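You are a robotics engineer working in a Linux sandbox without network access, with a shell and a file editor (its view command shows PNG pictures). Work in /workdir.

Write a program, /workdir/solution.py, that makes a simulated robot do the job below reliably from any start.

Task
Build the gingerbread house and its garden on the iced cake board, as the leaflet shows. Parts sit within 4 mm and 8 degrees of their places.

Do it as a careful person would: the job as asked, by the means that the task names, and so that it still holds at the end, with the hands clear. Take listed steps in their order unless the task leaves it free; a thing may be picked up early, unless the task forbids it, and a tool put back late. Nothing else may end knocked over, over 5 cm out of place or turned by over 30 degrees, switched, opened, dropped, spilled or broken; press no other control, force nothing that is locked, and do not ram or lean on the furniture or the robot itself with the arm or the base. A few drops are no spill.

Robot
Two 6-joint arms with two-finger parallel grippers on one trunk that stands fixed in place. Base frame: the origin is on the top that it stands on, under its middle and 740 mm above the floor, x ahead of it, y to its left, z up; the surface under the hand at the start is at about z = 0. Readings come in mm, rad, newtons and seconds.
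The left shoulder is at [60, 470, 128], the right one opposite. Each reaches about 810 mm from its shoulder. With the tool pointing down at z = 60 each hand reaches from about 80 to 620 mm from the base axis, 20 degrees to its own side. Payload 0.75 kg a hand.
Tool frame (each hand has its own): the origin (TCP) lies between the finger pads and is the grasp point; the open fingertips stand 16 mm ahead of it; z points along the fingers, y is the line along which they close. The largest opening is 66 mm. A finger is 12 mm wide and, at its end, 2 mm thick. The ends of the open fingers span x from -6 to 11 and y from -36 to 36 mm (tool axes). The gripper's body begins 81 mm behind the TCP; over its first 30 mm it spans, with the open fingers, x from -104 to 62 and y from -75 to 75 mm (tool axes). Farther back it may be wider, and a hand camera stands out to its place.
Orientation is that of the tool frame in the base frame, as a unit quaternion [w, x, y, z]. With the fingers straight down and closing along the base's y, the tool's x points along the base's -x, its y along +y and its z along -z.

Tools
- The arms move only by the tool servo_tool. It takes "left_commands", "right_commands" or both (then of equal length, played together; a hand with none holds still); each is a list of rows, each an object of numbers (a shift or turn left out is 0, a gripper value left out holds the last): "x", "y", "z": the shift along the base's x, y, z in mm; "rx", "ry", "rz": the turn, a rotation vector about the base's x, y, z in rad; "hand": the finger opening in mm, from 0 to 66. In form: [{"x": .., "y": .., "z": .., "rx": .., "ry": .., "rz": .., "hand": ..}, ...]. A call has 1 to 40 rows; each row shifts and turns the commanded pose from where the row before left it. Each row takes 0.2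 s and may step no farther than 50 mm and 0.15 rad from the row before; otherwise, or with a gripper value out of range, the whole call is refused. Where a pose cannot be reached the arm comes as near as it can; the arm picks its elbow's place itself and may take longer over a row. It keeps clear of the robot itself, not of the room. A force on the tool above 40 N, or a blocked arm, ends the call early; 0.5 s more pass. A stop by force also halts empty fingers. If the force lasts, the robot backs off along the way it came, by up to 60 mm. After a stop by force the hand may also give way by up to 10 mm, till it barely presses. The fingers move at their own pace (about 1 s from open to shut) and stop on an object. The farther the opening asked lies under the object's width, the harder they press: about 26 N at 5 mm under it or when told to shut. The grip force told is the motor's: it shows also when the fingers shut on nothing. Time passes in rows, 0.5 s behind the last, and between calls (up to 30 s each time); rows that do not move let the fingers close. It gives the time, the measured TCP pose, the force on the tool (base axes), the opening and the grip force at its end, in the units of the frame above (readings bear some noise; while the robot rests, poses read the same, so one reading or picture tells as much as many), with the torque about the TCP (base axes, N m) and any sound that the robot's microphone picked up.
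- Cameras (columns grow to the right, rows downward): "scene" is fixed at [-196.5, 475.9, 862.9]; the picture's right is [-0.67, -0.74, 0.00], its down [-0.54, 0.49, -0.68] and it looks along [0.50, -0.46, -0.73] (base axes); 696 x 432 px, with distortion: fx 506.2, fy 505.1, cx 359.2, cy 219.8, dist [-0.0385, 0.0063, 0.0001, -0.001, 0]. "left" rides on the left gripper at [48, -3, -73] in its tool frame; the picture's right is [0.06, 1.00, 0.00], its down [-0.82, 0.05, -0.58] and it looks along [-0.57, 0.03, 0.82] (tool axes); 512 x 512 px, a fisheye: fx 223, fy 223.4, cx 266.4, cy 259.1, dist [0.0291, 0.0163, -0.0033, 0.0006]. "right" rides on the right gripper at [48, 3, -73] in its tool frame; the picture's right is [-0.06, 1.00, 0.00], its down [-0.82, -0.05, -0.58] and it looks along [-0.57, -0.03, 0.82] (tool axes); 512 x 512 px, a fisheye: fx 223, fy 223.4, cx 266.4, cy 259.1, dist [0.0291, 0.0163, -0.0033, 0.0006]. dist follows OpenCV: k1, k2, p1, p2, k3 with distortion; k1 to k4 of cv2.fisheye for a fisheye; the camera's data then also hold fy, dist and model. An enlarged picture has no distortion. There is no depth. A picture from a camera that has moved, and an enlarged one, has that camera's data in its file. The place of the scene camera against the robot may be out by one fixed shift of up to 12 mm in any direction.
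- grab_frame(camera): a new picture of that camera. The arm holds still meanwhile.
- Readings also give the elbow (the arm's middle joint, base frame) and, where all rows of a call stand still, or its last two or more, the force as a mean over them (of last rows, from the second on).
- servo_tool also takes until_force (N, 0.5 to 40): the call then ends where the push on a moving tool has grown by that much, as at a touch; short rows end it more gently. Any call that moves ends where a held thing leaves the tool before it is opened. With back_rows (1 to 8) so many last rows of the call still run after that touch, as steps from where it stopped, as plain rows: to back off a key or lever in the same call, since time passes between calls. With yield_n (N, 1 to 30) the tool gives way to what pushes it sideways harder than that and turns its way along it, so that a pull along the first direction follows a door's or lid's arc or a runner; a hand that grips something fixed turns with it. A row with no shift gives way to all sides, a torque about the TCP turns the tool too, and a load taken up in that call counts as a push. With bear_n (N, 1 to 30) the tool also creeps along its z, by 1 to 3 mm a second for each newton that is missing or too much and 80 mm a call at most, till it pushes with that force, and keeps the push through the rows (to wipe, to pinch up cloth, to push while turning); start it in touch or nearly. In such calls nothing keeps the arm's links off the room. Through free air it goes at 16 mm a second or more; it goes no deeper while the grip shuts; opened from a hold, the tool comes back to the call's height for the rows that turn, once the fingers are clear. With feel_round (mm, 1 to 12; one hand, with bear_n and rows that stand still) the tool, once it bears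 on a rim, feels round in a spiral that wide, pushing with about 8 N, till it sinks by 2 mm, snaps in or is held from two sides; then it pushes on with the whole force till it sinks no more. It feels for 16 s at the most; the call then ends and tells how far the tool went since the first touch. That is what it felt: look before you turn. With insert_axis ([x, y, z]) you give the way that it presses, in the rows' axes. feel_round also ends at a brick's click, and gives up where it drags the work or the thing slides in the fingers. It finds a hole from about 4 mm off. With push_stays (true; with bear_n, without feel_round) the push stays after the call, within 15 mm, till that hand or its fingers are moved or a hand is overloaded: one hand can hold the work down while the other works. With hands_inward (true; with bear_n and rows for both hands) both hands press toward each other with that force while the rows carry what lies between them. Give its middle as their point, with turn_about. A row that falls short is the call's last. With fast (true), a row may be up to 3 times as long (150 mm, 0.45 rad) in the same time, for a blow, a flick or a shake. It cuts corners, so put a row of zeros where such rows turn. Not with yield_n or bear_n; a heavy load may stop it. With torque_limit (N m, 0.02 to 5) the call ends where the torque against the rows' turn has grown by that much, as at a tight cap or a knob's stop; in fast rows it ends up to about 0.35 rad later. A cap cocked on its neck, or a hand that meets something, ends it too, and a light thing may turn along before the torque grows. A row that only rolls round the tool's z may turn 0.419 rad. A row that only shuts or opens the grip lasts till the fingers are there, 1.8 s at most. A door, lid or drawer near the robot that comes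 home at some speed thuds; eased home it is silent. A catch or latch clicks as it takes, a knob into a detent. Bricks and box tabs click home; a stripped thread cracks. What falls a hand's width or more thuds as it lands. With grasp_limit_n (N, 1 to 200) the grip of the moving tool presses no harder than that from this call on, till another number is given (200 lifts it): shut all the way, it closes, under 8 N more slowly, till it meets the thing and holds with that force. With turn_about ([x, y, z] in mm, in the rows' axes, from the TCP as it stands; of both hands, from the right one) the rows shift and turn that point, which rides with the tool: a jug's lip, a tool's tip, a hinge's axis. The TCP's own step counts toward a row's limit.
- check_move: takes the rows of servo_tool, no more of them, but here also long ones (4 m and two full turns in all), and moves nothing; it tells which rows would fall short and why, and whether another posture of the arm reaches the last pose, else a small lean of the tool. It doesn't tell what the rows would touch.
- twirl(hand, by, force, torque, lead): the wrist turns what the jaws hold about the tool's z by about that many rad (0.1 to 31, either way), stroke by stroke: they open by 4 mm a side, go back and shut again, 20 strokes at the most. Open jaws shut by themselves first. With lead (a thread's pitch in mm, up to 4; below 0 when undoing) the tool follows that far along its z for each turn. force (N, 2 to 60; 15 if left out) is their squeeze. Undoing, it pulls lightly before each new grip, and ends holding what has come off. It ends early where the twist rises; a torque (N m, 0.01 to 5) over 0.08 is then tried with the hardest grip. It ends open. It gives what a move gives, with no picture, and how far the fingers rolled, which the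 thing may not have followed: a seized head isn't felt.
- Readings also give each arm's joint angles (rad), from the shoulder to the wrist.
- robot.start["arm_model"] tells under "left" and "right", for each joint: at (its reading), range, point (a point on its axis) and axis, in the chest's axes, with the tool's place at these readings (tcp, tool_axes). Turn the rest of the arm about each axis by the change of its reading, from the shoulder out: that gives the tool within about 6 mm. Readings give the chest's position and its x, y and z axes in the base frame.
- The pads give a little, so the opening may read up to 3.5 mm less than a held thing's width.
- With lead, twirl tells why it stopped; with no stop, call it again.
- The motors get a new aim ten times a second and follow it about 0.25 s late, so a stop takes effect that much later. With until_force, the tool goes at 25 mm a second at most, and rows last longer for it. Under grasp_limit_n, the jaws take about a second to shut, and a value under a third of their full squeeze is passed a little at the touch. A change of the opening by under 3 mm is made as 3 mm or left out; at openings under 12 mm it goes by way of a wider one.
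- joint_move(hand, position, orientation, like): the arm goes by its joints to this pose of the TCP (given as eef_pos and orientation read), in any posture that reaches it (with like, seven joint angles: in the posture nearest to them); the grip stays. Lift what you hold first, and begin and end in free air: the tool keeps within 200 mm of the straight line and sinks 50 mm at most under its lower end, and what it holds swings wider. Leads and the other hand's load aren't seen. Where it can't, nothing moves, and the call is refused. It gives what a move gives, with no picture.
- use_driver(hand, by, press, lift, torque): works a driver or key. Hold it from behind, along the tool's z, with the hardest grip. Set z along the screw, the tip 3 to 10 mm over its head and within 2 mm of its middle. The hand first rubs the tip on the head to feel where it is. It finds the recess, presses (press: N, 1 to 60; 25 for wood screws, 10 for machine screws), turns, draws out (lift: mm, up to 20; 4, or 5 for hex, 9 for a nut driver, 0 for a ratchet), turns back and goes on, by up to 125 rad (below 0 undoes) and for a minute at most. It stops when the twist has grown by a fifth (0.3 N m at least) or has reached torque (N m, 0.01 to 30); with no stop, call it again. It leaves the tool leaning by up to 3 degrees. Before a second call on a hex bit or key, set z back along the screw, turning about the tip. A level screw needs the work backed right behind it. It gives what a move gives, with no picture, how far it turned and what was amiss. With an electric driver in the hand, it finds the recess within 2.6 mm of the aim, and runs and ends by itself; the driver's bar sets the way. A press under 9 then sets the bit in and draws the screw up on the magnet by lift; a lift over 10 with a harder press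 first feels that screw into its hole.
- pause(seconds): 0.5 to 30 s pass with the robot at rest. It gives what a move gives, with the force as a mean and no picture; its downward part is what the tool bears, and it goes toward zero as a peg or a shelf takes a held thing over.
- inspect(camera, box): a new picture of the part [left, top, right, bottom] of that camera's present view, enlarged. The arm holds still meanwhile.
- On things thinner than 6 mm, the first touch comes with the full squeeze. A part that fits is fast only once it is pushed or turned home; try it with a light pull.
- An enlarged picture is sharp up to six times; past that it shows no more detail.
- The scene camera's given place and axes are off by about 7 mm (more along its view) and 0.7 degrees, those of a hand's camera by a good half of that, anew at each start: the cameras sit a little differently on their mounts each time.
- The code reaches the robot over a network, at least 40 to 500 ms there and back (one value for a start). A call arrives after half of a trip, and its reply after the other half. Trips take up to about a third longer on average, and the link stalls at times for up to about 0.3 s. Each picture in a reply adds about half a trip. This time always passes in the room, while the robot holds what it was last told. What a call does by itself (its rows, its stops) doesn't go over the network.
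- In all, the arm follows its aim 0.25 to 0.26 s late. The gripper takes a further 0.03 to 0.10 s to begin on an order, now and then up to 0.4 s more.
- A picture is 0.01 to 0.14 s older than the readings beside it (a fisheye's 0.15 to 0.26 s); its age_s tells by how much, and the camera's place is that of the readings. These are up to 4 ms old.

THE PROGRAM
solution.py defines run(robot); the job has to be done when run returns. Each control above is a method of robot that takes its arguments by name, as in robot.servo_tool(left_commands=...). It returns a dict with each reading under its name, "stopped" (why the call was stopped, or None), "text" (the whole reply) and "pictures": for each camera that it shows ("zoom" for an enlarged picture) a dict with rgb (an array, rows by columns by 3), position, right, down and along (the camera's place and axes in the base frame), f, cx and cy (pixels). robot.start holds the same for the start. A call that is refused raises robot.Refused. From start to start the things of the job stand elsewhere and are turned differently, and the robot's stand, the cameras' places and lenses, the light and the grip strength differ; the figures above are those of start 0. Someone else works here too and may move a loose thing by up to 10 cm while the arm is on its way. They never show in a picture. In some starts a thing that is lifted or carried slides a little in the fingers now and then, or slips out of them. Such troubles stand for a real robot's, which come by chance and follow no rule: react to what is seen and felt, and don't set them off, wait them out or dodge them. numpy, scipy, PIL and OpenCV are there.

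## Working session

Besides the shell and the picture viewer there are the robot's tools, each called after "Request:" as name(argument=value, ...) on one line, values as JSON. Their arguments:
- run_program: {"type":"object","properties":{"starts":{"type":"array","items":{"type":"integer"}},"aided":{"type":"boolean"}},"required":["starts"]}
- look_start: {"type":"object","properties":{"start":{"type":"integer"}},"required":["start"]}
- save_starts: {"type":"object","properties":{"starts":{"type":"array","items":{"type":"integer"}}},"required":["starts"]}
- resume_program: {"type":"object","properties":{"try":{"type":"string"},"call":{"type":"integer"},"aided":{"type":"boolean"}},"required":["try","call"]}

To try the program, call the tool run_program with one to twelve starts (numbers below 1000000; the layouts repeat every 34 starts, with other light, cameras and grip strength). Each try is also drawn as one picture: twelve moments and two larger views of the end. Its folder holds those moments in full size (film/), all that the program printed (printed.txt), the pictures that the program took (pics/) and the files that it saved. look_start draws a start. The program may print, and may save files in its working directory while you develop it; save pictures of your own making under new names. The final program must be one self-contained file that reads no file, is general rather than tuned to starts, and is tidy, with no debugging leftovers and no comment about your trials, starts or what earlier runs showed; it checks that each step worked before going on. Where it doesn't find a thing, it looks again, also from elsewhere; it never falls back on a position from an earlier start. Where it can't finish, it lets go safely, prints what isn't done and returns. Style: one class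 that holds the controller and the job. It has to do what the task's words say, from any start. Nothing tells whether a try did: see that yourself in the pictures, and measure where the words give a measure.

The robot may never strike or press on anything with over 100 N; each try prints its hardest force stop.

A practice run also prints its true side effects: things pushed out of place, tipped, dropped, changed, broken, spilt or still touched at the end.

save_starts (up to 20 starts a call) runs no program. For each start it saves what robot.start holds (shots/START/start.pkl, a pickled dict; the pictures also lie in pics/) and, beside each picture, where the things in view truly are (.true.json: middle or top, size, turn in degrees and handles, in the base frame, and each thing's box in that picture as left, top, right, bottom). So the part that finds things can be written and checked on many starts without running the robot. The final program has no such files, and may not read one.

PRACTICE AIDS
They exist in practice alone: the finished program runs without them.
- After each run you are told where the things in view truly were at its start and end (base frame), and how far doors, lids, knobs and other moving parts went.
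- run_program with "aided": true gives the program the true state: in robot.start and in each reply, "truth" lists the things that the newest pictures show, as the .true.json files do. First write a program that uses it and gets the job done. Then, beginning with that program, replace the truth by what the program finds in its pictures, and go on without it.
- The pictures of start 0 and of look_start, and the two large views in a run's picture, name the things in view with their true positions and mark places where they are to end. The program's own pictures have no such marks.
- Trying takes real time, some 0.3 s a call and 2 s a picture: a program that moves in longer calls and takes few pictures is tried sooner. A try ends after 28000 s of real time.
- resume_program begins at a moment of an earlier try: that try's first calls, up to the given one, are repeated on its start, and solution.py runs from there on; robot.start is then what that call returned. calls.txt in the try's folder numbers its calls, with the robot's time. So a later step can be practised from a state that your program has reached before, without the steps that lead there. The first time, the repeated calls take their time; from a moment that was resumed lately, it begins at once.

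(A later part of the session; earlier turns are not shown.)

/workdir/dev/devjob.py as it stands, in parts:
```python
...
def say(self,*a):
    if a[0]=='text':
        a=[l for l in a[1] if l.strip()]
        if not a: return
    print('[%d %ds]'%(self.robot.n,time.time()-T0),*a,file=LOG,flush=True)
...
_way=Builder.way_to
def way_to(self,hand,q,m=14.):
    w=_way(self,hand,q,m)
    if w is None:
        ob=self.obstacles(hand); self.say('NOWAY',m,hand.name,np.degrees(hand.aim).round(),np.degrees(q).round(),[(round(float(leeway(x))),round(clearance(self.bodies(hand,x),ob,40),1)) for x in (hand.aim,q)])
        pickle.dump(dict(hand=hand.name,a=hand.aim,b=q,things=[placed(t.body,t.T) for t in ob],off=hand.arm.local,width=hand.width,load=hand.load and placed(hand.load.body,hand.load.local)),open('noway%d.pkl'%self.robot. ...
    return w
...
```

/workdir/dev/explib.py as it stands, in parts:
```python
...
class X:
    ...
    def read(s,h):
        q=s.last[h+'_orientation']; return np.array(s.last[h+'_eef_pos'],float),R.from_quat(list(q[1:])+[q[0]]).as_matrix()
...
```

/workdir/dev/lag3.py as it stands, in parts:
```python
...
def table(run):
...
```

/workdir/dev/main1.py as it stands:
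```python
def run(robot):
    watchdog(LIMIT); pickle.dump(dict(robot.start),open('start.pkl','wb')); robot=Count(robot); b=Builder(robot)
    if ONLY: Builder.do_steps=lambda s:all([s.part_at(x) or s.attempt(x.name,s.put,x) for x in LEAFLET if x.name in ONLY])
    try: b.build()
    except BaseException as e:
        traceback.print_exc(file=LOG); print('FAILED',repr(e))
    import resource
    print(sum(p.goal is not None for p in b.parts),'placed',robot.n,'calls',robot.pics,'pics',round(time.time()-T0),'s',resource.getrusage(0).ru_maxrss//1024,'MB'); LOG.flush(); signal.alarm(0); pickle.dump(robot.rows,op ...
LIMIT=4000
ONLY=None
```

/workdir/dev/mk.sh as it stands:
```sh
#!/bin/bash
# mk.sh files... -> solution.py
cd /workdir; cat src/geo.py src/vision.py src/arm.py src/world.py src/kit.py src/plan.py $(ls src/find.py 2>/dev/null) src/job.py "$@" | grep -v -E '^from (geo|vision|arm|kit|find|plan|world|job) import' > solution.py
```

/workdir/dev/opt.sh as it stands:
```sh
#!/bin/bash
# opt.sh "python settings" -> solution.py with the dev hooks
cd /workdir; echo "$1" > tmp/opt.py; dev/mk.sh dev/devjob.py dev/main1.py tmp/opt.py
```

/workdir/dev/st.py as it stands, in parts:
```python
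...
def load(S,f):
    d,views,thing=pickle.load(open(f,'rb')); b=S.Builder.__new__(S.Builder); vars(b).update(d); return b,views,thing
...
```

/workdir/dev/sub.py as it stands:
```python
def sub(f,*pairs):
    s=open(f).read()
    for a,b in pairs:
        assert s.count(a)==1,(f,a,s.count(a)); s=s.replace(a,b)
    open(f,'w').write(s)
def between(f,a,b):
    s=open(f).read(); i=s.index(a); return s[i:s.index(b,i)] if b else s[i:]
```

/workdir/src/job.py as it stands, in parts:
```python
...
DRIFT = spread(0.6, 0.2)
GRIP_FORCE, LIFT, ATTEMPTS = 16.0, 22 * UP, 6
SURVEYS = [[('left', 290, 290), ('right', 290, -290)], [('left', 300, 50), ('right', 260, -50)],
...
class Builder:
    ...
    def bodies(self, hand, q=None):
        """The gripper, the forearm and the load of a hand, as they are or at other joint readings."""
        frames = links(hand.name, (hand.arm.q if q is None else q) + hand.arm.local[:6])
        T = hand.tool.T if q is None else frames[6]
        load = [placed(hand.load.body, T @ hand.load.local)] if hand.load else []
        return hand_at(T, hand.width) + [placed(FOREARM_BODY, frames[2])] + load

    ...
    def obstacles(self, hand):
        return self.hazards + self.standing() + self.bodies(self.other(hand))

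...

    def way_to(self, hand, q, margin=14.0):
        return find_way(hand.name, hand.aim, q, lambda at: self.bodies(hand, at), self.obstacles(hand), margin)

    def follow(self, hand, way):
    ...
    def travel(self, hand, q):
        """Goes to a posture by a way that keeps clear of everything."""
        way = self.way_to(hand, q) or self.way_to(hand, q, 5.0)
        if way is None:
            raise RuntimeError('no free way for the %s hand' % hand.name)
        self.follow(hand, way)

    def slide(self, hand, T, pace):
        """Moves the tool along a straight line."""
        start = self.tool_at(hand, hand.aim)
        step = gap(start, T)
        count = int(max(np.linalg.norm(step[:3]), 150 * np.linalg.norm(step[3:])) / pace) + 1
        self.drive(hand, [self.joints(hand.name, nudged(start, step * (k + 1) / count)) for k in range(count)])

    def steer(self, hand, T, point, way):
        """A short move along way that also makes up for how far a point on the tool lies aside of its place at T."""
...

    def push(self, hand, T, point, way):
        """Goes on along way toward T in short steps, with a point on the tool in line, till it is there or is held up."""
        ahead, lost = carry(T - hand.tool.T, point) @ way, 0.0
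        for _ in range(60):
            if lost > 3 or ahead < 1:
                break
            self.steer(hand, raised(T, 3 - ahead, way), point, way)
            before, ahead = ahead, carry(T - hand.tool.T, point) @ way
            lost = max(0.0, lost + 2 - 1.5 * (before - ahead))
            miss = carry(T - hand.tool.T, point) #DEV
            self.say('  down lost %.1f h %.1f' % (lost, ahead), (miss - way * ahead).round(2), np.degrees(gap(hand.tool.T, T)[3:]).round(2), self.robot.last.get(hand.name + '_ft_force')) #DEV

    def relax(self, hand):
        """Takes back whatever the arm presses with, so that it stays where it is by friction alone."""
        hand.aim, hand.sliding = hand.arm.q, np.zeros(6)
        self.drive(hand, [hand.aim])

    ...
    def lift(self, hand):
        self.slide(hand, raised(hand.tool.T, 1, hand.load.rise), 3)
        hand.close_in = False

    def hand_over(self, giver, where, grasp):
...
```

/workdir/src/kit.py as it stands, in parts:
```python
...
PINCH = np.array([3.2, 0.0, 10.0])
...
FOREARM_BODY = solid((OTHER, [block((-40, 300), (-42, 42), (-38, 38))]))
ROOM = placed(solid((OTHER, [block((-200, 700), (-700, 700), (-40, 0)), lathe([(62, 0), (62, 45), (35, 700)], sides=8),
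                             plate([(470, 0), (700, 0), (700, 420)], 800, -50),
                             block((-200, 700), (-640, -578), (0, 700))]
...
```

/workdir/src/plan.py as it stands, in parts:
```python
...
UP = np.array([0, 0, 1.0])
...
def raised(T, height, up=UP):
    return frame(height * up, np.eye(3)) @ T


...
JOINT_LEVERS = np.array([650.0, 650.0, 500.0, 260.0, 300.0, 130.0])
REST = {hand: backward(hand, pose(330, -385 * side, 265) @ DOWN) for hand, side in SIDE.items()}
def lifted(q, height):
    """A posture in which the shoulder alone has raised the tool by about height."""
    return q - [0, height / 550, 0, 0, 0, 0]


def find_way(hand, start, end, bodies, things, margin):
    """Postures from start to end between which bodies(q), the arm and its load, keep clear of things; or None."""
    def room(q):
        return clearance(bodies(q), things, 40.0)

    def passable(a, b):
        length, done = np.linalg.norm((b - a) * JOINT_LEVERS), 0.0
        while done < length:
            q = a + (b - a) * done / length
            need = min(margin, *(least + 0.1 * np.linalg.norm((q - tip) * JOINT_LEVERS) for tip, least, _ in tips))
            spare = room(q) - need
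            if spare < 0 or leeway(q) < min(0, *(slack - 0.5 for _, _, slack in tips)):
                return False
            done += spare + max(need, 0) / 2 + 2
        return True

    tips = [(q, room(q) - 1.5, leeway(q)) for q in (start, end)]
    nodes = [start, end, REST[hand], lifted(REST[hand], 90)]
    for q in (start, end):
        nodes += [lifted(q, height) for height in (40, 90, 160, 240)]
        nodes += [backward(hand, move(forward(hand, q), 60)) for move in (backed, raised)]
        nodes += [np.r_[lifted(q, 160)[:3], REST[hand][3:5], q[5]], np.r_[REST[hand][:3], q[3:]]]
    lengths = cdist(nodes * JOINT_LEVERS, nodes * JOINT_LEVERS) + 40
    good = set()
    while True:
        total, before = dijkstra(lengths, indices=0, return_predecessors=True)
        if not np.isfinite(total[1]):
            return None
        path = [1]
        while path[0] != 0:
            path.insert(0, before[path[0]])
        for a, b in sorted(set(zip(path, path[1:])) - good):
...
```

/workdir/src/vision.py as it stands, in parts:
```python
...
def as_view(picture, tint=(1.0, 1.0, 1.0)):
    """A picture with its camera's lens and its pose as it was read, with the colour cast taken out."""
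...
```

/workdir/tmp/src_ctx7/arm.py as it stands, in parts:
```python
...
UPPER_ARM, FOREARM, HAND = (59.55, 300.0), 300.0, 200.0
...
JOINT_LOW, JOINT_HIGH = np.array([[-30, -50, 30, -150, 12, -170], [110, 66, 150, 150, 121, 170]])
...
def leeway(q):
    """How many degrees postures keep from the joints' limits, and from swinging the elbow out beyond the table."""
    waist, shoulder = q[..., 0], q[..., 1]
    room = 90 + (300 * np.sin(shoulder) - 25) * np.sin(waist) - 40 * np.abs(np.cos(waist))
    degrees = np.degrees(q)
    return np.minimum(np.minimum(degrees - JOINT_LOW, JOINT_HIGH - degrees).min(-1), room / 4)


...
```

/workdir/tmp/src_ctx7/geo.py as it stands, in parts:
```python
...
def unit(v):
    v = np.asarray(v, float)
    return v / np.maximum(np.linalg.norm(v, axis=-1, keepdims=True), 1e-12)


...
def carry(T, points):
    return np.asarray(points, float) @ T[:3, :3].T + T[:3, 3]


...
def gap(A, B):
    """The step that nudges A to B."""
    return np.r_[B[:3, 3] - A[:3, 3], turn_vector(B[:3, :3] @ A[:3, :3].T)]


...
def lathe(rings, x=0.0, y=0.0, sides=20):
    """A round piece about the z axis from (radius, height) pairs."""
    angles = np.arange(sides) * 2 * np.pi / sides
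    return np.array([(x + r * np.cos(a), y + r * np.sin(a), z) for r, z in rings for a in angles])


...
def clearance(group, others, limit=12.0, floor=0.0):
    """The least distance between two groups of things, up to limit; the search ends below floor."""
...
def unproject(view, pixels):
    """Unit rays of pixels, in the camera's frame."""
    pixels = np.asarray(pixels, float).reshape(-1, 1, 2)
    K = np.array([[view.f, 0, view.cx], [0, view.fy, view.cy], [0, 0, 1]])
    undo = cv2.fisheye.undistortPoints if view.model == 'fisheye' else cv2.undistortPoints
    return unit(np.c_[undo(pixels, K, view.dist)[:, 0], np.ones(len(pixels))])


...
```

```bash
cd /workdir && ls runs | tail -20; grep -n -E "NOWAY|TROUBLE|PLACED|ROUTE|EXAMINED" runs/017_start47/log.txt | head -40; cat dev/noway.py dev/snap.py dev/bench.py dev/fake.py
```

```text
014_start36
014_start37
014_start38
014_start39
016_start36
016_start37
016_start38
016_start39
016_start40
016_start41
016_start42
016_start43
017_start44
017_start45
017_start46
017_start47
017_start48
017_start49
017_start50
017_start51
72:[75 228s] ROUTE lollipop [('right', array([-0.,  0., 53.]), array([ 0.26,  0.  , -0.97]))] 0.2851300637517564
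126:[122 309s] PLACED lollipop attempt 0 True miss 1.26 mm 1.17 deg
127:[122 309s] ROUTE cane [('right', array([ 0.,  0., 55.]), array([-0.5 ,  0.  , -0.87]))] 1.483398967407719
198:[189 411s] PLACED cane attempt 0 True miss 1.89 mm 3.90 deg
199:[189 411s] ROUTE cane [('right', array([-0.,  0., 55.]), array([ 0.5 ,  0.  , -0.87]))] 2.4586659732382294
201:[191 414s] NOWAY 14.0 right [ 88.  38.  62. -37.  71.  74.] [ 32.  16.  98. -30.  82. -60.] [(22, -3.7), (21, 21.4)]
202:[191 414s] NOWAY 5.0 right [ 88.  38.  62. -37.  71.  74.] [ 32.  16.  98. -30.  82. -60.] [(22, -3.7), (21, 21.4)]
203:[191 414s] TROUBLE cane no free way for the right hand
213:[191 415s] ROUTE cane [('right', array([ 0.,  0., 30.]), array([ 0.22,  0.13, -0.97]))] 3.374632549060687
214:[192 416s] NOWAY 14.0 right [ 88.  38.  62. -37.  71.  74.] [ 25.   4. 110. -19.  65. -98.] [(22, -3.7), (13, 21.3)]
215:[192 416s] NOWAY 5.0 right [ 88.  38.  62. -37.  71.  74.] [ 25.   4. 110. -19.  65. -98.] [(22, -3.7), (13, 21.3)]
216:[192 416s] TROUBLE cane no free way for the right hand
226:[192 416s] ROUTE cane [('right', array([-0.,  0., 55.]), array([ 0.5 ,  0.  , -0.87]))] 3.433965885438016
227:[193 417s] NOWAY 14.0 right [ 88.  38.  62. -37.  71.  74.] [ 31.  15.  97. -30.  83. 119.] [(22, -3.7), (21, 20.8)]
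228:[193 418s] NOWAY 5.0 right [ 88.  38.  62. -37.  71.  74.] [ 31.  15.  97. -30.  83. 119.] [(22, -3.7), (21, 20.8)]
229:[193 418s] TROUBLE cane no free way for the right hand
239:[193 418s] ROUTE cane [('right', array([-0.,  0., 55.]), array([ 0.5 ,  0.  , -0.87]))] 3.9837719098791324
240:[194 420s] NOWAY 14.0 right [ 88.  38.  62. -37.  71.  74.] [ 32.  16.  98. -30.  82. -60.] [(22, -3.7), (21, 21.4)]
241:[194 420s] NOWAY 5.0 right [ 88.  38.  62. -37.  71.  74.] [ 32.  16.  98. -30.  82. -60.] [(22, -3.7), (21, 21.4)]
242:[194 420s] TROUBLE cane no free way for the right hand
252:[194 421s] ROUTE cane [('right', array([11.,  0., 67.]), array([ 0.5 ,  0.  , -0.87]))] 4.129741079369637
253:[195 422s] NOWAY 14.0 right [ 88.  38.  62. -37.  71.  74.] [ 30.  14.  98. -30.  83. -62.] [(22, -3.7), (20, 26.4)]
254:[195 422s] NOWAY 5.0 right [ 88.  38.  62. -37.  71.  74.] [ 30.  14.  98. -30.  83. -62.] [(22, -3.7), (20, 26.4)]
255:[195 422s] TROUBLE cane no free way for the right hand
265:[195 423s] ROUTE cane [('right', array([ 0.,  0., 30.]), array([ 0.22,  0.13, -0.97]))] 4.8969570070796795
266:[196 424s] NOWAY 14.0 right [ 88.  38.  62. -37.  71.  74.] [ 25.   4. 110. -19.  65. -98.] [(22, -3.7), (13, 21.3)]
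267:[196 424s] NOWAY 5.0 right [ 88.  38.  62. -37.  71.  74.] [ 25.   4. 110. -19.  65. -98.] [(22, -3.7), (13, 21.3)]
268:[196 424s] TROUBLE cane no free way for the right hand
278:[196 424s] NOWAY 14.0 right [ 88.  38.  62. -37.  71.  74.] [ 17. -14.  98.  -0.  96.  17.] [(22, -3.7), (6, 40.0)]
279:[196 425s] NOWAY 5.0 right [ 88.  38.  62. -37.  71.  74.] [ 17. -14.  98.  -0.  96.  17.] [(22, -3.7), (6, 40.0)]
280:[196 425s] TROUBLE clearing the hands no free way for the right hand
290:[196 425s] NOWAY 14.0 right [ 88.  38.  62. -37.  71.  74.] [ 17. -14.  98.  -0.  96.  17.] [(22, -3.7), (6, 40.0)]
291:[196 425s] NOWAY 5.0 right [ 88.  38.  62. -37.  71.  74.] [ 17. -14.  98.  -0.  96.  17.] [(22, -3.7), (6, 40.0)]
292:[196 425s] TROUBLE clearing the hands no free way for the right hand
302:[196 425s] NOWAY 14.0 right [ 88.  38.  62. -37.  71.  74.] [ 17. -14.  98.  -0.  96.  17.] [(22, -3.7), (6, 40.0)]
303:[196 426s] NOWAY 5.0 right [ 88.  38.  62. -37.  71.  74.] [ 17. -14.  98.  -0.  96.  17.] [(22, -3.7), (6, 40.0)]
304:[196 426s] TROUBLE clearing the hands no free way for the right hand
314:[196 426s] NOWAY 14.0 right [ 88.  38.  62. -37.  71.  74.] [ 17. -14.  98.  -0.  96.  17.] [(22, -3.7), (6, 40.0)]
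315:[196 426s] NOWAY 5.0 right [ 88.  38.  62. -37.  71.  74.] [ 17. -14.  98.  -0.  96.  17.] [(22, -3.7), (6, 40.0)]
316:[196 426s] TROUBLE clearing the hands no free way for the right hand
from dv import *
from job import *
for f in sys.argv[1:]:
    d=pickle.load(open(f,'rb')); h=d['hand']
    def bodies(q):
        fr=links(h,q+d['off'][:6]); return hand_at(fr[6],d['width'])+[placed(FOREARM_BODY,fr[2])]+([placed(d['load'].body,fr[6]@d['load'].T)] if d['load'] else [])
    for q in (d['a'],d['b']):
        print(forward(h,q)[:3,3].round(),[(k,j,round(c,1),t.T[:3,3].round()) for k,b in enumerate(bodies(q)) for j,t in enumerate(d['things']) for c in [clearance([b],[t],30)] if c<20])
        print([round(clearance(bodies(lifted(q,z)),d['things'],40),1) for z in range(0,120,10)])
    for m in (14,7,3):
        t=time.time(); w=find_way(h,d['a'],d['b'],bodies,d['things'],m); print(m,w and len(w),'%.1fs'%(time.time()-t))
"""b=load(run,n): the Builder just after the picture of call n, with today's code; draw(b,views,things,out)"""
import sys,pickle,glob,os,functools,types
sys.path[:0]=['/workdir/src','/workdir/dev']
from job import *
import job
from pic import pic
np.set_printoptions(precision=2,suppress=True,linewidth=200,legacy='1.25')
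KINDS=make_kinds(); BOARD=board_body()
def raw(run,n): return cv2.imread(pic(run,n))[:,:,::-1].copy()
def load(run,n):
    class U(pickle.Unpickler):
        def persistent_load(s,k):
            return {'robot':lambda:None,'g':lambda:getattr(job,k[1]),'kinds':lambda:KINDS,'board':lambda:BOARD,'f':lambda:FINGERS[k[1]],'sort':lambda:KINDS[k[1]],
                    'body':lambda:KINDS[k[1]].body,'holder':lambda:KINDS[k[1]].holder,'none':lambda:None}[k[0]]()
    b=Builder.__new__(Builder); b.__dict__.update(U(open(f'/workdir/runs/{run}/snap/{n:04d}.pkl','rb')).load())
    b.robot=Record(n=n,last={},start=pickle.load(open(f'/workdir/runs/{run}/start.pkl','rb')))
    for v in b.belief.views: v.raw=raw(run,v.n); v.rgb=v.raw.astype(np.float32)/np.float32(v.tint); v.masks={}
    settle(b.belief); return b
Builder.say=lambda s,*a:None
def seen(s,views,thing,quality,lines,before): s.last=(quality,lines,gap(before,thing.T))
Builder.seen=seen
def views(b,k=2): return sorted(b.belief.views,key=lambda v:v.n)[-k:]
def overlay(b,v,things,lines=()):
    im=np.ascontiguousarray(v.raw[:,:,::-1])
    for l in [l for l in lines if l.view is v] or [outline(v,t,b.in_sight(v.hand)) for t in things]:
        if not len(l.points): continue
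        for k,p in enumerate(in_picture(l)[0]):
            ok=hasattr(l,'found') and l.found[k]
            cv2.circle(im,tuple(np.round(p*16).astype(int)),14,(0,220,0) if ok else (255,0,255),-1,cv2.LINE_AA,4)
    return im
sys.path.insert(0,'/workdir/tmp')
from montage import montage
"""bench.py run-glob name [max]: redo the first close measurement of each spot with today's code"""
import sys; sys.path.insert(0,'/workdir/dev')
from snap import *
import re,time
def cases(pat,name):
    for D in sorted(glob.glob('/workdir/runs/'+pat)):
        run=os.path.basename(D); last=-9
        for m in re.finditer(r'\[(\d+) \d+s\] +see (\w+) %s q(\S+)'%name,open(D+'/log.txt').read()):
            n=int(m[1])
            if n-last>2: yield run,n,len(m[2]),float(m[3])
            last=n
def redo(run,n,k,name):
    b=load(run,n); V=views(b,k)
    if any(v.model=='fisheye' for v in V) and k==1 and 0: return
    part=min([p for p in b.parts if p.name==name],key=lambda p:sum(np.linalg.norm(project(v,carry(inverse(v.T)@p.T,p.body.middle))-256) for v in V))
    if part.body is not part.sort.body and name=='cane': part.body=part.sort.body
    return b,V,part
if __name__=='__main__':
    name=sys.argv[2]; C=list(cases(sys.argv[1],name)); C=C[::max(1,len(C)//int(sys.argv[3]))]; R=[]; bad=[]; t=0
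    for run,n,k,q0 in C:
        b,V,part=redo(run,n,k,name)
        if len(sys.argv)>4: loosen(b.belief,part,spread(*eval(sys.argv[4])))
        if k==2: [b.measure([v],b.board) for v in V]
        t0=time.time(); q=b.measure(V,part,least=0.05); t+=time.time()-t0; L=b.last[1]
        f=sum(l.found.sum() for l in L)/max(1,sum(len(l.found) for l in L)); R.append((q0,q,f)); bad.append((f,run,n,q,[overlay(b,v,[part],L) for v in V]))
    R=np.array(R); print(len(R),'old q',np.percentile(R[:,0],[10,25,50]),'new q',np.percentile(R[:,1],[10,25,50]),'found',np.percentile(R[:,2],[10,25,50]),'%.2fs'%(t/len(R)))
    bad.sort(key=lambda x:x[0]); ims=[(i,'%s %d f%.2f q%.2f'%(x[1][-2:],x[2],x[0],x[3])) for x in bad for i in x[4]][:12]
    montage([i[0] for i in ims],4,'/workdir/tmp/m.png',0.8,[i[1] for i in ims])
"""kinematic stand-in robot, no pictures of worth: only to catch hangs and crashes"""
import sys,pickle,signal,faulthandler,os
sys.path[:0]=['/workdir']
W='/workdir/tmp/fake'+sys.argv[1]; os.makedirs(W,exist_ok=True); os.chdir(W)
faulthandler.dump_traceback_later(int(sys.argv[2]),exit=True)
import solution as S, numpy as np, json
from solution import *
s=int(sys.argv[1]); st=pickle.load(open(f'/workdir/shots/{s}/start.pkl','rb')); tr={}
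for c in ('scene','left','right'):
    d=json.load(open(f'/workdir/shots/{s}/pics/000_{c}.true.json'))
    for t in (d if isinstance(d,list) else d['things']): tr[(t['name'],tuple(t['centre']))]=t
st['truth']=list(tr.values())
FR=float(sys.argv[3]) if len(sys.argv)>3 else 1.0
class R:
    Refused=EOFError; start=st
    def __init__(s): s.T={h:read_pose(st,h) for h in SIDE}; s.w={h:66. for h in SIDE}; s.M={h:inverse(s.T[h])@as_view(st['pictures'][h]).read for h in SIDE}
    def rub(s,h):
        if not hasattr(s,'q'): s.q={k:backward(k,read_pose(st,k)) for k in SIDE}
        c=backward(h,s.T[h]); a,b=friction_lag(h,c,1/.75*FR),friction_lag(h,c,-1/.75*FR); s.q[h]=np.clip(s.q[h],c+a,c+b)
    def real(s,h): s.rub(h); return forward(h,s.q[h])
    def reply(s):
        r={'stopped':None,'text':'','left_ft_force':0,'right_ft_force':0}
        for h in SIDE:
            x,y,z,w=Rotation.from_matrix(s.real(h)[:3,:3]).as_quat(); r.update({h+'_eef_pos':s.real(h)[:3,3],h+'_orientation':[w,x,y,z],h+'_width':s.w[h]})
        return r
    def joint_move(s,hand,position,orientation,like): s.T[hand]=read_pose({'a_eef_pos':position,'a_orientation':orientation},'a'); return s.reply()
    def servo_tool(s,**k):
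        for h in SIDE:
            for row in k.get(h+'_commands',[]): s.T[h]=nudged(s.T[h],np.array([row.get(a,0) for a in ROW_KEYS],float)); s.rub(h); s.w[h]=row.get('hand',s.w[h]) or S.LASTW[0]
        return s.reply()
    def grab_frame(s,camera,box=None):
        C=s.real(camera)@s.M[camera]; p=dict(st['pictures'][camera],position=C[:3,3],right=C[:3,0],down=C[:3,1],along=C[:3,2]); return {'pictures':{camera:p,'zoom':p},'stopped':None}
    inspect=grab_frame
S.snap=lambda *a:None; S.lead=lambda *a:(0,0); S.watchdog=lambda s:None; S.Builder.dump_survey=lambda *a:None
S.LASTW=[6]; _rf=S.Builder.reach_for
def rf(self,hand,part,grasp): S.LASTW[0]=grasp.width; return _rf(self,hand,part,grasp)
S.Builder.reach_for=rf
def measure(self,views,*things,least=0.4): return 0.9
S.Builder.measure=measure; S.white_in=lambda *a:np.ones(3)
tb=[t for t in st['truth'] if 'board' in t['name']][0]
S.find_board=lambda v,b:pose(*tb['centre'][:2],0,tb['yaw'])
def fp(views,wanted,known):
    out=[]; wanted=list(wanted); byname={}
    for t in st['truth']+[dict(name='chimney',centre=[150,-200,0],yaw=20),dict(name='lollipop',centre=[285,-394,0],yaw=90)]:
        n=NAMES.get(t['name'],t['name']); k=S.KINDS.get(n)
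        if k is not None and any(k is w for w in wanted):
            del wanted[[k is w for w in wanted].index(True)]
            T=pose(*t['centre'][:2],0 if n=='chimney' else 10 if n!='roof' else max(0,t['centre'][2]-12),t['yaw'])
            out.append(Record(sort=k,T=T@pose(-11) if n=='cane' else T,holder=k.holder,score=1,gain=1))
    return out
S.find_parts=fp; S.KINDS=make_kinds(); S.make_kinds=lambda:S.KINDS
S.fixed=lambda v:v
S.run(R())
```

```bash
cd /workdir/dev && python3 noway.py ../runs/017_start47/noway191.pkl; sed -n 180,200p ../runs/017_start47/log.txt | cut -c1-220
```

```text
[193.  91. 117.] [(0, 31, np.float64(12.8), array([214., 102.,  14.])), (1, 31, np.float64(12.8), array([214., 102.,  14.])), (2, 0, np.float64(-3.7), array([0., 0., 0.])), (3, 0, np.float64(-16.9), array([0., 0., 0.]))]
[np.float64(-3.7), np.float64(-1.4), np.float64(-3.5), np.float64(-4.5), np.float64(-5.3), np.float64(-7.7), np.float64(-7.8), np.float64(-9.4), np.float64(-8.2), np.float64(-12.6), np.float64(-9.7), np.float64(-13.4)]
[ 426. -359.  112.] []
[np.float64(21.4), np.float64(24.8), np.float64(29.5), np.float64(34.3), np.float64(40.0), np.float64(40.0), np.float64(40.0), np.float64(40.0), np.float64(40.0), np.float64(40.0), np.float64(40.0), np.float64(40.0)]
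14 None 0.2s
7 None 0.2s
3 None 0.2s
[170 387s]   down lost 0.0 h 14.0 [-0.09 -0.11 -0.  ] [-0.23  0.04  0.01] [0.4, 6.1, 5.4]
[171 388s]   down lost 0.0 h 11.1 [0.23 0.28 0.  ] [-0.17 -0.06 -0.09] [-0.3, 5.6, 5.1]
[172 389s]   down lost 0.0 h 8.5 [ 0.28  0.03 -0.  ] [-0.08  0.07 -0.04] [-0.8, 1.9, 4.0]
[173 390s]   down lost 0.0 h 5.2 [-0.11 -0.08 -0.  ] [-0.03 -0.04 -0.14] [0.0, 5.0, 6.3]
[174 392s]   down lost 0.0 h 2.8 [-0.22 -0.14 -0.  ] [-0.03 -0.04 -0.12] [-1.3, -0.9, 4.1]
[175 393s]   down lost 0.9 h 2.1 [-0.7  -0.27 -0.  ] [-0.1   0.21 -0.02] [-1.6, 1.0, 7.4]
[176 394s]   down lost 2.9 h 2.1 [-0.98 -0.89 -0.  ] [-0.23  0.54 -0.17] [-0.8, 8.4, 10.2]
[177 396s]   down lost 4.8 h 2.0 [-1.32 -1.85 -0.01] [-0.49  0.75 -0.24] [0.3, 13.3, 13.9]
[180 398s]   squash 1.000 width 6.8 of 8.0
[180 399s]   see r board q0.93 ['246/253 0.44'] moved [-0.4  0.2 -0. ] [-0.   0.  -0.1] 
[180 399s]   see l board q0.91 ['379/408 0.53'] moved [0.  0.1 0. ] [ 0. -0. -0.] 
[180 399s]   see rl cane q0.70 ['134/227 0.25', '101/117 0.10'] moved [-1.5 -1.8  0. ] [-1.8  1.8 -0.2] err [-0.6  0.2 -1. ] -0.6
[180 399s] DOWN 0 True height 2.5 top 3.0
[185 405s]   see r board q0.93 ['436/459 0.76'] moved [-0.3  0.1  0. ] [-0.  0. -0.] 
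[185 405s]   see l board q0.92 ['459/500 0.47'] moved [-0.  0.  0.] [ 0. -0.  0.] 
[185 406s]   see rl cane q0.49 ['69/158 0.21', '154/230 0.13'] moved [ 0.7 -0.1  0.1] [ 2.  -4.9  0.6] err [-0.2  0.5 -1.3] 0.0
[187 408s]   see rl cane q0.74 ['30/37 0.89', '8/8 2.00'] moved [-3.7 -0.1  0.9] [0.6 2.7 3.2] err [-0.7  0.1  0.9] 2.7
[189 411s]   see rl cane q0.46 ['67/172 0.91', '94/232 1.31'] moved [-0.9 -0.6 -0.4] [ 0.2  0.7 -1.3] err [-0.1  0.5  0.6] 1.4
[189 411s] PLACED cane attempt 0 True miss 1.89 mm 3.90 deg
[189 411s] ROUTE cane [('right', array([-0.,  0., 55.]), array([ 0.5 ,  0.  , -0.87]))] 2.4586659732382294
[189 411s] way left 1 [ 17. -14.  98.  -0.  96.  17.]
```

```bash
cd /workdir && grep -n -E "TROUBLE|PLACED|ROUTE|EXAMINED|grasped|see . cane|round" runs/017_start44/log.txt | cut -c1-200 | head -70
```

```text
70:[76 268s] ROUTE lollipop [('right', array([-0.,  0., 53.]), array([ 0.26,  0.  , -0.97]))] 0.26740348601342134
87:[92 294s] grasped 5.7 7 [ 0.21 -0.46 -0.21] [-0.22 -0.11 -0.26]
135:[135 357s] PLACED lollipop attempt 0 True miss 1.17 mm 1.16 deg
136:[135 357s] ROUTE cane [('right', array([ 0.,  0., 55.]), array([ 0.,  0., -1.]))] 0.3642706236999371
139:[139 367s]   see r cane q0.37 [] moved [0. 0. 0.] [0. 0. 0.] err [ 2.5 -1.5  1.2] -2.9
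140:[140 369s]   see r cane q0.79 ['29/43 0.57'] moved [-0.7  1.  -0.3] [6.  0.9 1.9] err [ 5.2 -1.4 -0.5] -1.1
141:[141 370s]   see r cane q0.40 [] moved [0. 0. 0.] [0. 0. 0.] err [ 5.2 -1.4 -0.5] -1.1
142:[141 370s] TROUBLE cane the cane is not where it was
192:[190 504s] ROUTE cane [('right', array([ 0.,  0., 55.]), array([ 0.,  0., -1.]))] 0.36922139044158886
194:[193 521s]   see r cane q0.49 ['63/156 1.16'] moved [ 1.2 -2.5 -2.1] [ 0.6 -0.  -5.1] err [ 4.   0.1 -0.8] -2.1
195:[194 523s]   see r cane q0.87 ['19/23 0.37'] moved [ 0.1  0.7 -0.7] [-3.8  0.6 -2.9] err [-1.9 -0.5  1.5] 0.1
196:[195 524s]   see r cane q0.54 ['69/271 0.96'] moved [-3.9 -2.2 -4.8] [-2.7  3.8  2.2] err [-1.3 -1.7 -3.1] 2.6
197:[195 524s]   round -1054 of 1503
203:[200 528s]   see r cane q0.43 ['65/234 0.77'] moved [ 0.3 -0.4 -0.7] [-0.1 -0.2 -0.4] err [-1.  -1.5 -4. ] 2.1
204:[201 530s]   see r cane q0.89 ['23/30 0.16'] moved [ 0.8  0.4 -2.1] [ 0.6 -0.5 -2.6] err [-1.2 -1.5 -5.3] -0.1
205:[202 531s]   see r cane q0.50 ['83/242 0.71'] moved [-0.3 -2.5 -2.9] [-2.3  0.5  1.3] err [-0.3 -1.4 -8. ] 1.2
210:[206 535s] grasped 6.8 8 [-0.27  0.07  1.27] [0.39 0.01 0.4 ]
218:[216 567s]   round -1082 of 3098
255:[249 614s] PLACED cane attempt 0 True miss 3.05 mm 4.46 deg
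256:[249 614s] ROUTE cane [('right', array([ 0.,  0., 55.]), array([ 0.,  0., -1.]))] 0.36901115983172517
259:[253 622s]   see r cane q0.34 [] moved [0. 0. 0.] [0. 0. 0.] err [-4.4 -9.3  0.4] -39.2
260:[254 624s]   see r cane q0.70 ['20/42 0.78'] moved [ 0.9 -0.3  1.5] [ 1.8  4.4 12.6] err [-3.5 -3.3  1.4] -26.7
261:[255 625s]   see r cane q0.36 [] moved [0. 0. 0.] [0. 0. 0.] err [-3.5 -3.3  1.4] -26.7
262:[255 625s] TROUBLE cane the cane is not where it was
311:[302 744s] ROUTE cane [('right', array([ 0.,  0., 55.]), array([ 0.,  0., -1.]))] 0.3935814894004944
313:[305 760s]   see r cane q0.57 ['46/149 0.62'] moved [ 2.1 -2.  -1.8] [1.2 1.1 2.3] err [ 3.2  3.4 -1.9] -1.2
314:[306 761s]   see r cane q0.85 ['20/24 0.34'] moved [ 0.8  1.3 -0.1] [-2.2 -2.8  2.4] err [-2.2 -0.7  0.7] -1.1
315:[307 763s]   see r cane q0.49 ['78/176 0.70'] moved [-1.7  1.8 -5.8] [ 0.8  1.4 -0.5] err [-3.5 -1.6 -5.4] -1.6
316:[307 763s]   round -653 of 1660
322:[312 766s]   see r cane q0.44 ['56/234 1.09'] moved [-0.8  0.8 -1.8] [-0.1  0.5 -0.8] err [ 2.4  2.7 -3.8] -2.0
323:[313 768s]   see r cane q0.86 ['25/27 0.39'] moved [ 0.4  1.  -3.4] [-0.5 -0.9 -1. ] err [ 2.   3.1 -5.2] -2.2
324:[314 769s]   see r cane q0.52 ['66/232 0.81'] moved [-0.4 -0.3 -2.5] [-1.2  0.2 -1.4] err [ 1.7  2.6 -7.6] -3.6
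329:[318 772s] grasped 6.5 8 [-0.34  0.04  1.34] [-0.03  0.08  0.25]
337:[329 806s]   round -1001 of 2977
386:[376 863s] PLACED cane attempt 0 True miss 2.89 mm 8.54 deg
387:[376 863s] TROUBLE cane the cane does not sit in its place
405:[385 878s] EXAMINED cane 2 True miss 1.96 mm 4.01 deg
410:[389 886s]   see r cane q0.65 ['13/13 0.79'] moved [0.3 0.6 0.5] [-5.8  1.6  1.4] err [-3.9  0.8 -0.6] 4.0
411:[389 886s]   see r cane q0.73 ['5/14 2.27'] moved [-0.2  0.1 -0. ] [-0.5 -0.6  0.1] err [-1.5 -0.3 -1.5] -0.6
416:[392 895s]   see l cane q0.70 ['7/10 1.00'] moved [-0.1 -0.2  1.2] [ 0.5 -0.7  0.5] err [-3.3  0.4  0.5] 4.5
417:[392 895s]   see l cane q0.78 ['14/18 1.09'] moved [-0.3 -0.6  0.1] [ 5.  -2.   0.4] err [ 2.1 -1.9 -0.3] -0.3
421:[394 899s]   see l cane q0.61 ['5/8 1.32'] moved [ 0.  -0.  -0.1] [-0.   0.   0.1] err [-3.4  0.4  0.5] 4.5
422:[394 899s]   see l cane q0.45 ['8/13 1.26'] moved [-0.  -0.1 -0.3] [ 0.1  0.1 -0.5] err [ 2.2 -1.8 -0.6] -0.7
427:[397 904s]   see r cane q0.63 ['6/12 1.66'] moved [ 0.  -0.1  0.1] [ 0.  -0.1  0. ] err [-3.3  0.4  0.6] 4.6
428:[397 904s]   see r cane q0.68 ['4/14 1.93'] moved [0.  0.1 0.2] [0.  0.2 0.2] err [ 2.1 -1.7 -0.4] -0.5
```

View /workdir/start0/pics/000_scene.png

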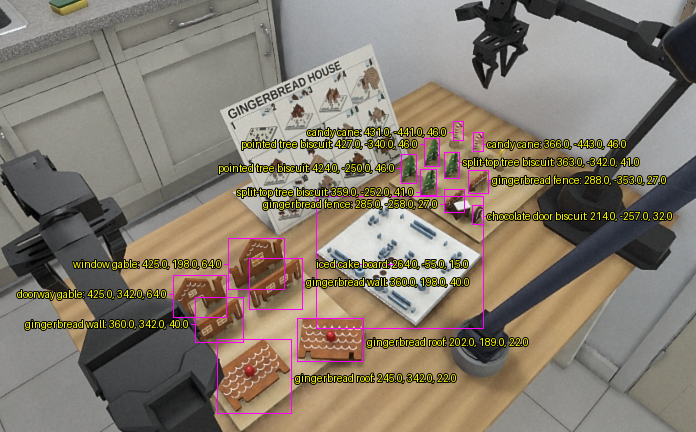

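```bash
cd /workdir && ls runs/017_start47 | grep -v '^v0' | head -30; ls runs/017_start47/film | head -20
```

```text
calls.txt
film
film.png
log.txt
noway191.pkl
noway192.pkl
noway193.pkl
noway194.pkl
noway195.pkl
noway196.pkl
pics
printed.txt
rows.pkl
snap
solution.py
start.pkl
survey75.pkl
00_0s.png
01_28s.png
02_54s.png
03_77s.png
04_106s.png
05_139s.png
06_170s.png
07_207s.png
08_281s.png
09_318s.png
10_374s.png
11_423s.png
```

View /workdir/runs/017_start47/film/11_423s.png

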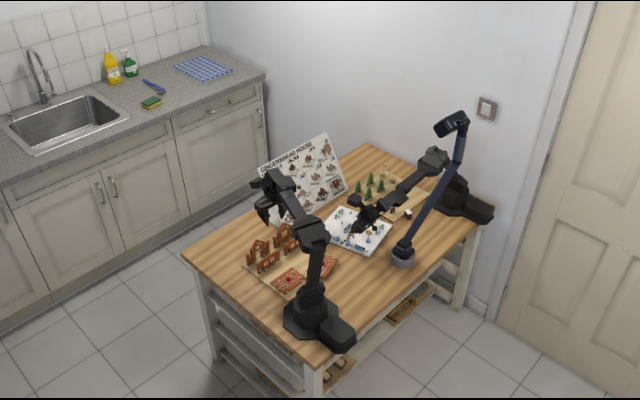

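```bash
cd /workdir/dev && cat > /tmp/pole.py <<'E'
import sys; sys.path[:0]=['/workdir/src','/workdir/dev']
from job import *
import pickle
np.set_printoptions(precision=1,suppress=True)
st=pickle.load(open('/workdir/shots/0/start.pkl','rb'))
v=as_view(st['pictures']['scene']); print(v.model)
def hit(px):
    r=unproject(v,[px])[0]@v.read[:3,:3].T; o=v.read[:3,3]; return o-r*o[1]/r[1]
for px in [(478,362),(478,335),(530,265),(600,180),(690,72),(515,255),(545,272),(452,352),(503,365),(665,75),(696,95)]:
    print(px,hit(px))
im=cv2.resize(v.raw[40:400,430:696,::-1],None,fx=2.5,fy=2.5,interpolation=cv2.INTER_CUBIC); cv2.imwrite('/workdir/tmp/m.png',im)
E
python3 /tmp/pole.py
```

```text
radial
(478, 362) [-12.7   0.  -24.1]
(478, 335) [ 4.7  0.  54.3]
(530, 265) [-35.2   0.  297.7]
(600, 180) [-72.8   0.  486.4]
(690, 72) [-103.8    0.   635.2]
(515, 255) [ -9.6   0.  296.9]
(545, 272) [-58.3   0.  303.8]
(452, 352) [ 45.2   0.  -63.9]
(503, 365) [-57.8   0.   28.7]
(665, 75) [-86.1   0.  624.1]
(696, 95) [-117.1    0.   618.3]
```

View /workdir/tmp/m.png

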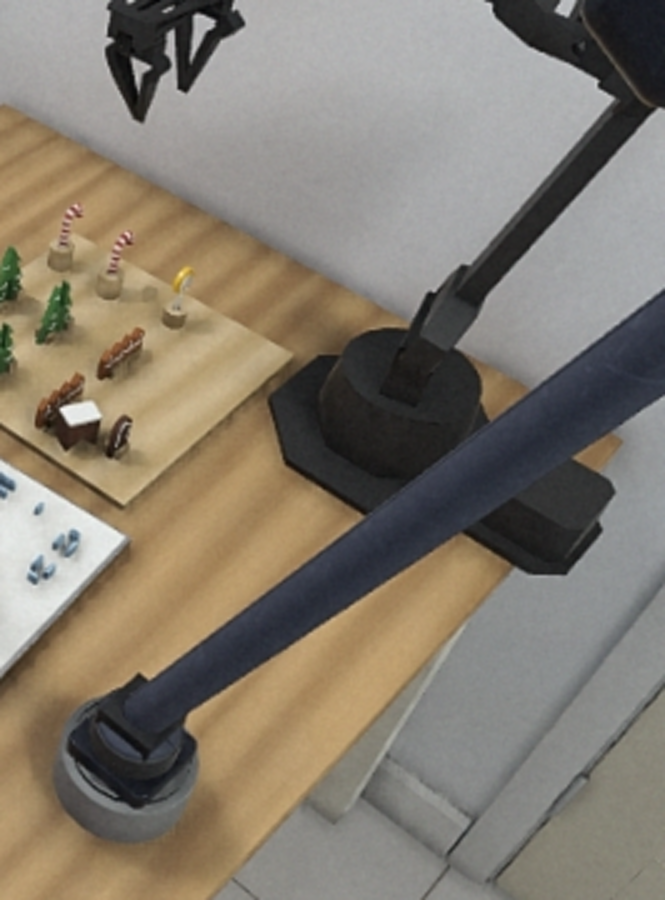

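```bash
cd /workdir && cat dev/sub.py && cat > /tmp/e1.py <<'E'
import sys; sys.path.insert(0,'/workdir/dev')
from sub import *
sub('src/kit.py',"""lathe([(62, 0), (62, 45), (35, 700)], sides=8),
""","""lathe([(62, 0), (62, 75)], sides=8),
                             np.r_[lathe([(34, 0)], 12, sides=8), lathe([(34, 700)], -112, sides=8)],
""")
sub('src/arm.py','''    """How many degrees postures keep from the joints' limits, and from swinging the elbow out beyond the table."""
    waist, shoulder = q[..., 0], q[..., 1]
    room = 90 + (300 * np.sin(shoulder) - 25) * np.sin(waist) - 40 * np.abs(np.cos(waist))
    degrees = np.degrees(q)
    return np.minimum(np.minimum(degrees - JOINT_LOW, JOINT_HIGH - degrees).min(-1), room / 4)
''','''    """How many degrees postures keep from the joints' limits, from the robot's pole and from the wall beside the table."""
    waist, shoulder, elbow, degrees = q[..., 0], q[..., 1], q[..., 2], np.degrees(q)
    wall = 90 + (300 * np.sin(shoulder) - 25) * np.sin(waist) - 40 * np.abs(np.cos(waist))
    reach = UPPER_ARM[0] * np.cos(shoulder) + UPPER_ARM[1] * np.sin(shoulder) + FOREARM * np.sin(shoulder + elbow)
    pole = np.maximum(92 - degrees[..., 0], (385 - reach) / 5)
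    return np.minimum(np.minimum(degrees - JOINT_LOW, JOINT_HIGH - degrees).min(-1), np.minimum(wall / 4, pole))
''')
sub('src/plan.py','''def find_way(hand, start, end, bodies, things, margin):
    """Postures from start to end between which bodies(q), the arm and its load, keep clear of things; or None."""
    def room(q):
        return clearance(bodies(q), things, 40.0)
''','''def find_way(hand, start, end, bodies, things, margin, detours=0):
    """Postures from start to end between which bodies(q), the arm and its load, keep clear of things; or None.

    Beside the usual ways over the top it may try so many more postures near either end."""
    def room(q):
        return clearance(bodies(q), things, 40.0, -40.0)
''')
sub('src/plan.py','''np.r_[REST[hand][:3], q[3:]]]
''','''np.r_[REST[hand][:3], q[3:]]]
        nodes += list(lifted(q, 30) + np.random.default_rng(0).normal(size=(detours, 6)) * 35 / JOINT_LEVERS)
''')
sub('src/job.py','''    def way_to(self, hand, q, margin=14.0):
        return find_way(hand.name, hand.aim, q, lambda at: self.bodies(hand, at), self.obstacles(hand), margin)
''','''    def way_to(self, hand, q, margin=14.0, detours=0):
        return find_way(hand.name, hand.aim, q, lambda at: self.bodies(hand, at), self.obstacles(hand), margin, detours)
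''')
sub('src/job.py','self.way_to(hand, q, 5.0)','self.way_to(hand, q, 5.0, 20)')
sub('dev/devjob.py','''def way_to(self,hand,q,m=14.):
    w=_way(self,hand,q,m)''','''def way_to(self,hand,q,m=14.,d=0):
    w=_way(self,hand,q,m,d)''')
sub('src/job.py','16.0, 22 * UP, 6','16.0, 28 * UP, 6')
sub('src/job.py','''        self.slide(hand, raised(hand.tool.T, 1, hand.load.rise), 3)
        hand.close_in = False
''','''        """Draws the part in a hand straight out of where it stands."""
        top, way = raised(hand.tool.T, 1, hand.load.rise), unit(hand.load.rise)
        if not self.push(hand, top, PINCH, way, 6):
            self.slide(hand, raised(top, 5, way), 3)
        hand.close_in = False
''')
between('src/job.py','    def push(self','    def relax(','''    def push(self, hand, T, point, way, stride=3):
        """Goes on along way toward T in short steps, with a point on the tool in line; gives False if it is held up."""
        ahead, lost = carry(T - hand.tool.T, point) @ way, 0.0
        for _ in range(60):
            if lost > stride or ahead < stride / 3:
                break
            self.steer(hand, raised(T, stride - ahead, way), point, way)
            before, ahead = ahead, carry(T - hand.tool.T, point) @ way
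            lost = max(0.0, lost + stride / 1.5 - 1.5 * (before - ahead))
            miss = carry(T - hand.tool.T, point) #DEV
            self.say('  down lost %.1f h %.1f' % (lost, ahead), (miss - way * ahead).round(2), np.degrees(gap(hand.tool.T, T)[3:]).round(2), self.robot.last.get(hand.name + '_ft_force')) #DEV
        return ahead < stride / 3

''')
E
python3 /tmp/e1.py; grep -n "def push" -A16 src/job.py | cut -c1-140; cd dev;  python3 noway.py ../runs/017_start47/noway191.pkl | tail -3
```

```text
def sub(f,*pairs):
    s=open(f).read()
    for a,b in pairs:
        assert s.count(a)==1,(f,a,s.count(a)); s=s.replace(a,b)
    open(f,'w').write(s)
def between(f,a,b):
    s=open(f).read(); i=s.index(a); return s[i:s.index(b,i)] if b else s[i:]
228:    def push(self, hand, T, point, way):
229-        """Goes on along way toward T in short steps, with a point on the tool in line, till it is there or is held up."""
230-        ahead, lost = carry(T - hand.tool.T, point) @ way, 0.0
231-        for _ in range(60):
232-            if lost > 3 or ahead < 1:
233-                break
234-            self.steer(hand, raised(T, 3 - ahead, way), point, way)
235-            before, ahead = ahead, carry(T - hand.tool.T, point) @ way
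236-            lost = max(0.0, lost + 2 - 1.5 * (before - ahead))
237-            miss = carry(T - hand.tool.T, point) #DEV
238-            self.say('  down lost %.1f h %.1f' % (lost, ahead), (miss - way * ahead).round(2), np.degrees(gap(hand.tool.T, T)[3:]).round
239-
240-    def relax(self, hand):
241-        """Takes back whatever the arm presses with, so that it stays where it is by friction alone."""
242-        hand.aim, hand.sliding = hand.arm.q, np.zeros(6)
243-        self.drive(hand, [hand.aim])
244-
14 None 0.3s
7 None 0.3s
3 None 0.3sTraceback (most recent call last):
  File "/tmp/e1.py", line 3, in <module>
    sub('src/kit.py',"""lathe([(62, 0), (62, 45), (35, 700)], sides=8),
    ~~~^^^^^^^^^^^^^^^^^^^^^^^^^^^^^^^^^^^^^^^^^^^^^^^^^^^^^^^^^^^^^^^^
    ""","""lathe([(62, 0), (62, 75)], sides=8),
    ^^^^^^^^^^^^^^^^^^^^^^^^^^^^^^^^^^^^^^^^^^^
                                 np.r_[lathe([(34, 0)], 12, sides=8), lathe([(34, 700)], -112, sides=8)],
                                 ^^^^^^^^^^^^^^^^^^^^^^^^^^^^^^^^^^^^^^^^^^^^^^^^^^^^^^^^^^^^^^^^^^^^^^^^
    """)
    ^^^^
  File "/workdir/dev/sub.py", line 3, in sub
    for a,b in pairs:
        ^^^
ValueError: too many values to unpack (expected 2)
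```

```bash
cd /workdir && cat > dev/ed.py <<'E'
def sub(f,a,b):
    s=open('/workdir/'+f).read(); assert s.count(a)==1,(f,a,s.count(a)); open('/workdir/'+f,'w').write(s.replace(a,b))
def between(f,a,b,new):
    """replace from a (inclusive) to b (exclusive)"""
    s=open('/workdir/'+f).read(); assert s.count(a)==1,(f,a,s.count(a)); i=s.index(a); j=s.index(b,i) if b else len(s); open('/workdir/'+f,'w').write(s[:i]+new+s[j:])
E
sed -i 's/from sub import/from ed import/' /tmp/e1.py && python3 /tmp/e1.py
dev/opt.sh "LIMIT=4500; ONLY=None"; (for s in 0 2 4 6 8 10 12 14 16 18; do timeout 280 python3 dev/fake.py $s 270 2>&1 | tail -4 | sed "s/^/$s: /"; done > tmp/fakeA.txt &) ; (for s in 1 3 5 7 9 11 13 15 17 19; do timeout 280 python3 dev/fake.py $s 270 2>&1 | tail -4 | sed "s/^/$s: /"; done > tmp/fakeB.txt &); sleep 200; cat tmp/fakeA.txt tmp/fakeB.txt
```

```text
0: The house and its garden are built.
0: 17 placed 993 calls 247 pics 154 s 207 MB
1: The house and its garden are built.
1: 17 placed 1030 calls 249 pics 120 s 222 MB
```

```bash
cd /workdir && grep -H -E "TROUBLE" runs/016_start*/log.txt runs/017_start*/log.txt | sed 's/runs\///; s/\/log.txt//' | cut -c1-150 | grep -v "no free way" | head -80
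```

```text
016_start36:[468 1026s] TROUBLE roof a move was stopped: stopped in row 9 (left hand): the held thing left the tool; the commanded pose is now the mea
016_start36:[1271 2720s] TROUBLE lollipop the lollipop does not go in
016_start36:[1286 2753s] TROUBLE lollipop the lollipop is not where it was
016_start36:[1296 2776s] TROUBLE lollipop the lollipop is not where it was
016_start36:[1357 2903s] TROUBLE lollipop the lollipop does not sit in its place
016_start36:[1477 3233s] TROUBLE lollipop no lollipop is found within reach
016_start36:[1595 3538s] TROUBLE lollipop no lollipop is found within reach
016_start37:[368 836s] TROUBLE roof a move was stopped: stopped in row 12 (left hand): the held thing left the tool; the commanded pose is now the mea
016_start37:[466 1084s] TROUBLE roof the roof does not sit in its place
016_start37:[626 1489s] TROUBLE roof the roof does not go in
016_start37:[791 1815s] TROUBLE roof the roof does not go in
016_start37:[846 1933s] TROUBLE roof a move was stopped: stopped in row 1 (right hand): the held thing left the tool; the commanded pose is now the me
016_start38:[358 875s] TROUBLE door the door is not in the hand as it was
016_start38:[1022 2498s] TROUBLE cane the cane is not in the hand as it was
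016_start38:[1074 2604s] TROUBLE cane the cane does not sit in its place
016_start38:[1108 2690s] TROUBLE cane the cane is not where it was
016_start38:[1143 2773s] TROUBLE cane the cane is not where it was
016_start38:[1179 2860s] TROUBLE cane the cane is not where it was
016_start38:[1214 2941s] TROUBLE cane the cane is not where it was
016_start39:[1086 2218s] TROUBLE cane the cane is not in the hand as it was
016_start39:[1093 2242s] TROUBLE cane the cane is not in the hand as it was
016_start39:[1100 2262s] TROUBLE cane the cane is not in the hand as it was
016_start39:[1109 2282s] TROUBLE cane the cane is not in the hand as it was
016_start39:[1116 2302s] TROUBLE cane the cane is not in the hand as it was
016_start39:[1123 2318s] TROUBLE cane the cane is not in the hand as it was
016_start40:[405 913s] TROUBLE roof a move was stopped: stopped in row 3 (left hand): the force on the tool passed its limit at 43 N (the readings are
016_start40:[1194 2547s] TROUBLE cane the cane does not sit in its place
016_start40:[1441 3118s] TROUBLE cane the cane does not sit in its place
016_start40:[1471 3181s] TROUBLE cane the cane is not in the hand as it was
016_start40:[1480 3199s] TROUBLE cane the cane is not in the hand as it was
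016_start40:[1490 3230s] TROUBLE cane the cane is not in the hand as it was
016_start40:[1500 3256s] TROUBLE cane the cane is not in the hand as it was
016_start41:[1091 2475s] TROUBLE cane the fingers do not get round the cane
016_start41:[1109 2492s] TROUBLE cane the fingers do not get round the cane
016_start41:[1192 2632s] TROUBLE cane the cane does not sit in its place
016_start41:[1198 2645s] TROUBLE cane the cane is not where it was
016_start41:[1262 2793s] TROUBLE cane the cane is not where it was
016_start41:[1327 2940s] TROUBLE cane the cane is not where it was
016_start42:[372 899s] TROUBLE door the door does not sit in its place
016_start42:[903 2256s] TROUBLE pointed tree the pointed tree does not sit in its place
016_start42:[927 2296s] TROUBLE pointed tree the fingers do not get round the pointed tree
016_start42:[941 2327s] TROUBLE pointed tree the fingers do not get round the pointed tree
016_start42:[958 2367s] TROUBLE pointed tree the fingers do not get round the pointed tree
016_start42:[1115 2811s] TROUBLE pointed tree the pointed tree does not go in
016_start42:[1282 3274s] TROUBLE pointed tree a move was stopped: stopped in row 2 (left hand): the force on the tool passed its limit at 40 N (the re
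016_start43:[438 917s] TROUBLE roof a move was stopped: stopped in row 6 (left hand): the force on the tool passed its limit at 42 N (the readings are
016_start43:[447 946s] TROUBLE roof the roof is not in the hand as it was
016_start43:[454 973s] TROUBLE roof the roof is not in the hand as it was
016_start43:[461 1002s] TROUBLE roof the roof is not in the hand as it was
016_start43:[468 1029s] TROUBLE roof the roof is not in the hand as it was
016_start43:[475 1069s] TROUBLE roof the roof is not in the hand as it was
017_start44:[141 370s] TROUBLE cane the cane is not where it was
017_start44:[255 625s] TROUBLE cane the cane is not where it was
017_start44:[376 863s] TROUBLE cane the cane does not sit in its place
017_start45:[245 543s] TROUBLE cane the cane is not where it was
017_start46:[196 465s] TROUBLE cane the cane is not where it was
017_start46:[309 713s] TROUBLE cane the cane does not sit in its place
017_start50:[298 651s] TROUBLE cane the cane has swung round in the hand
```

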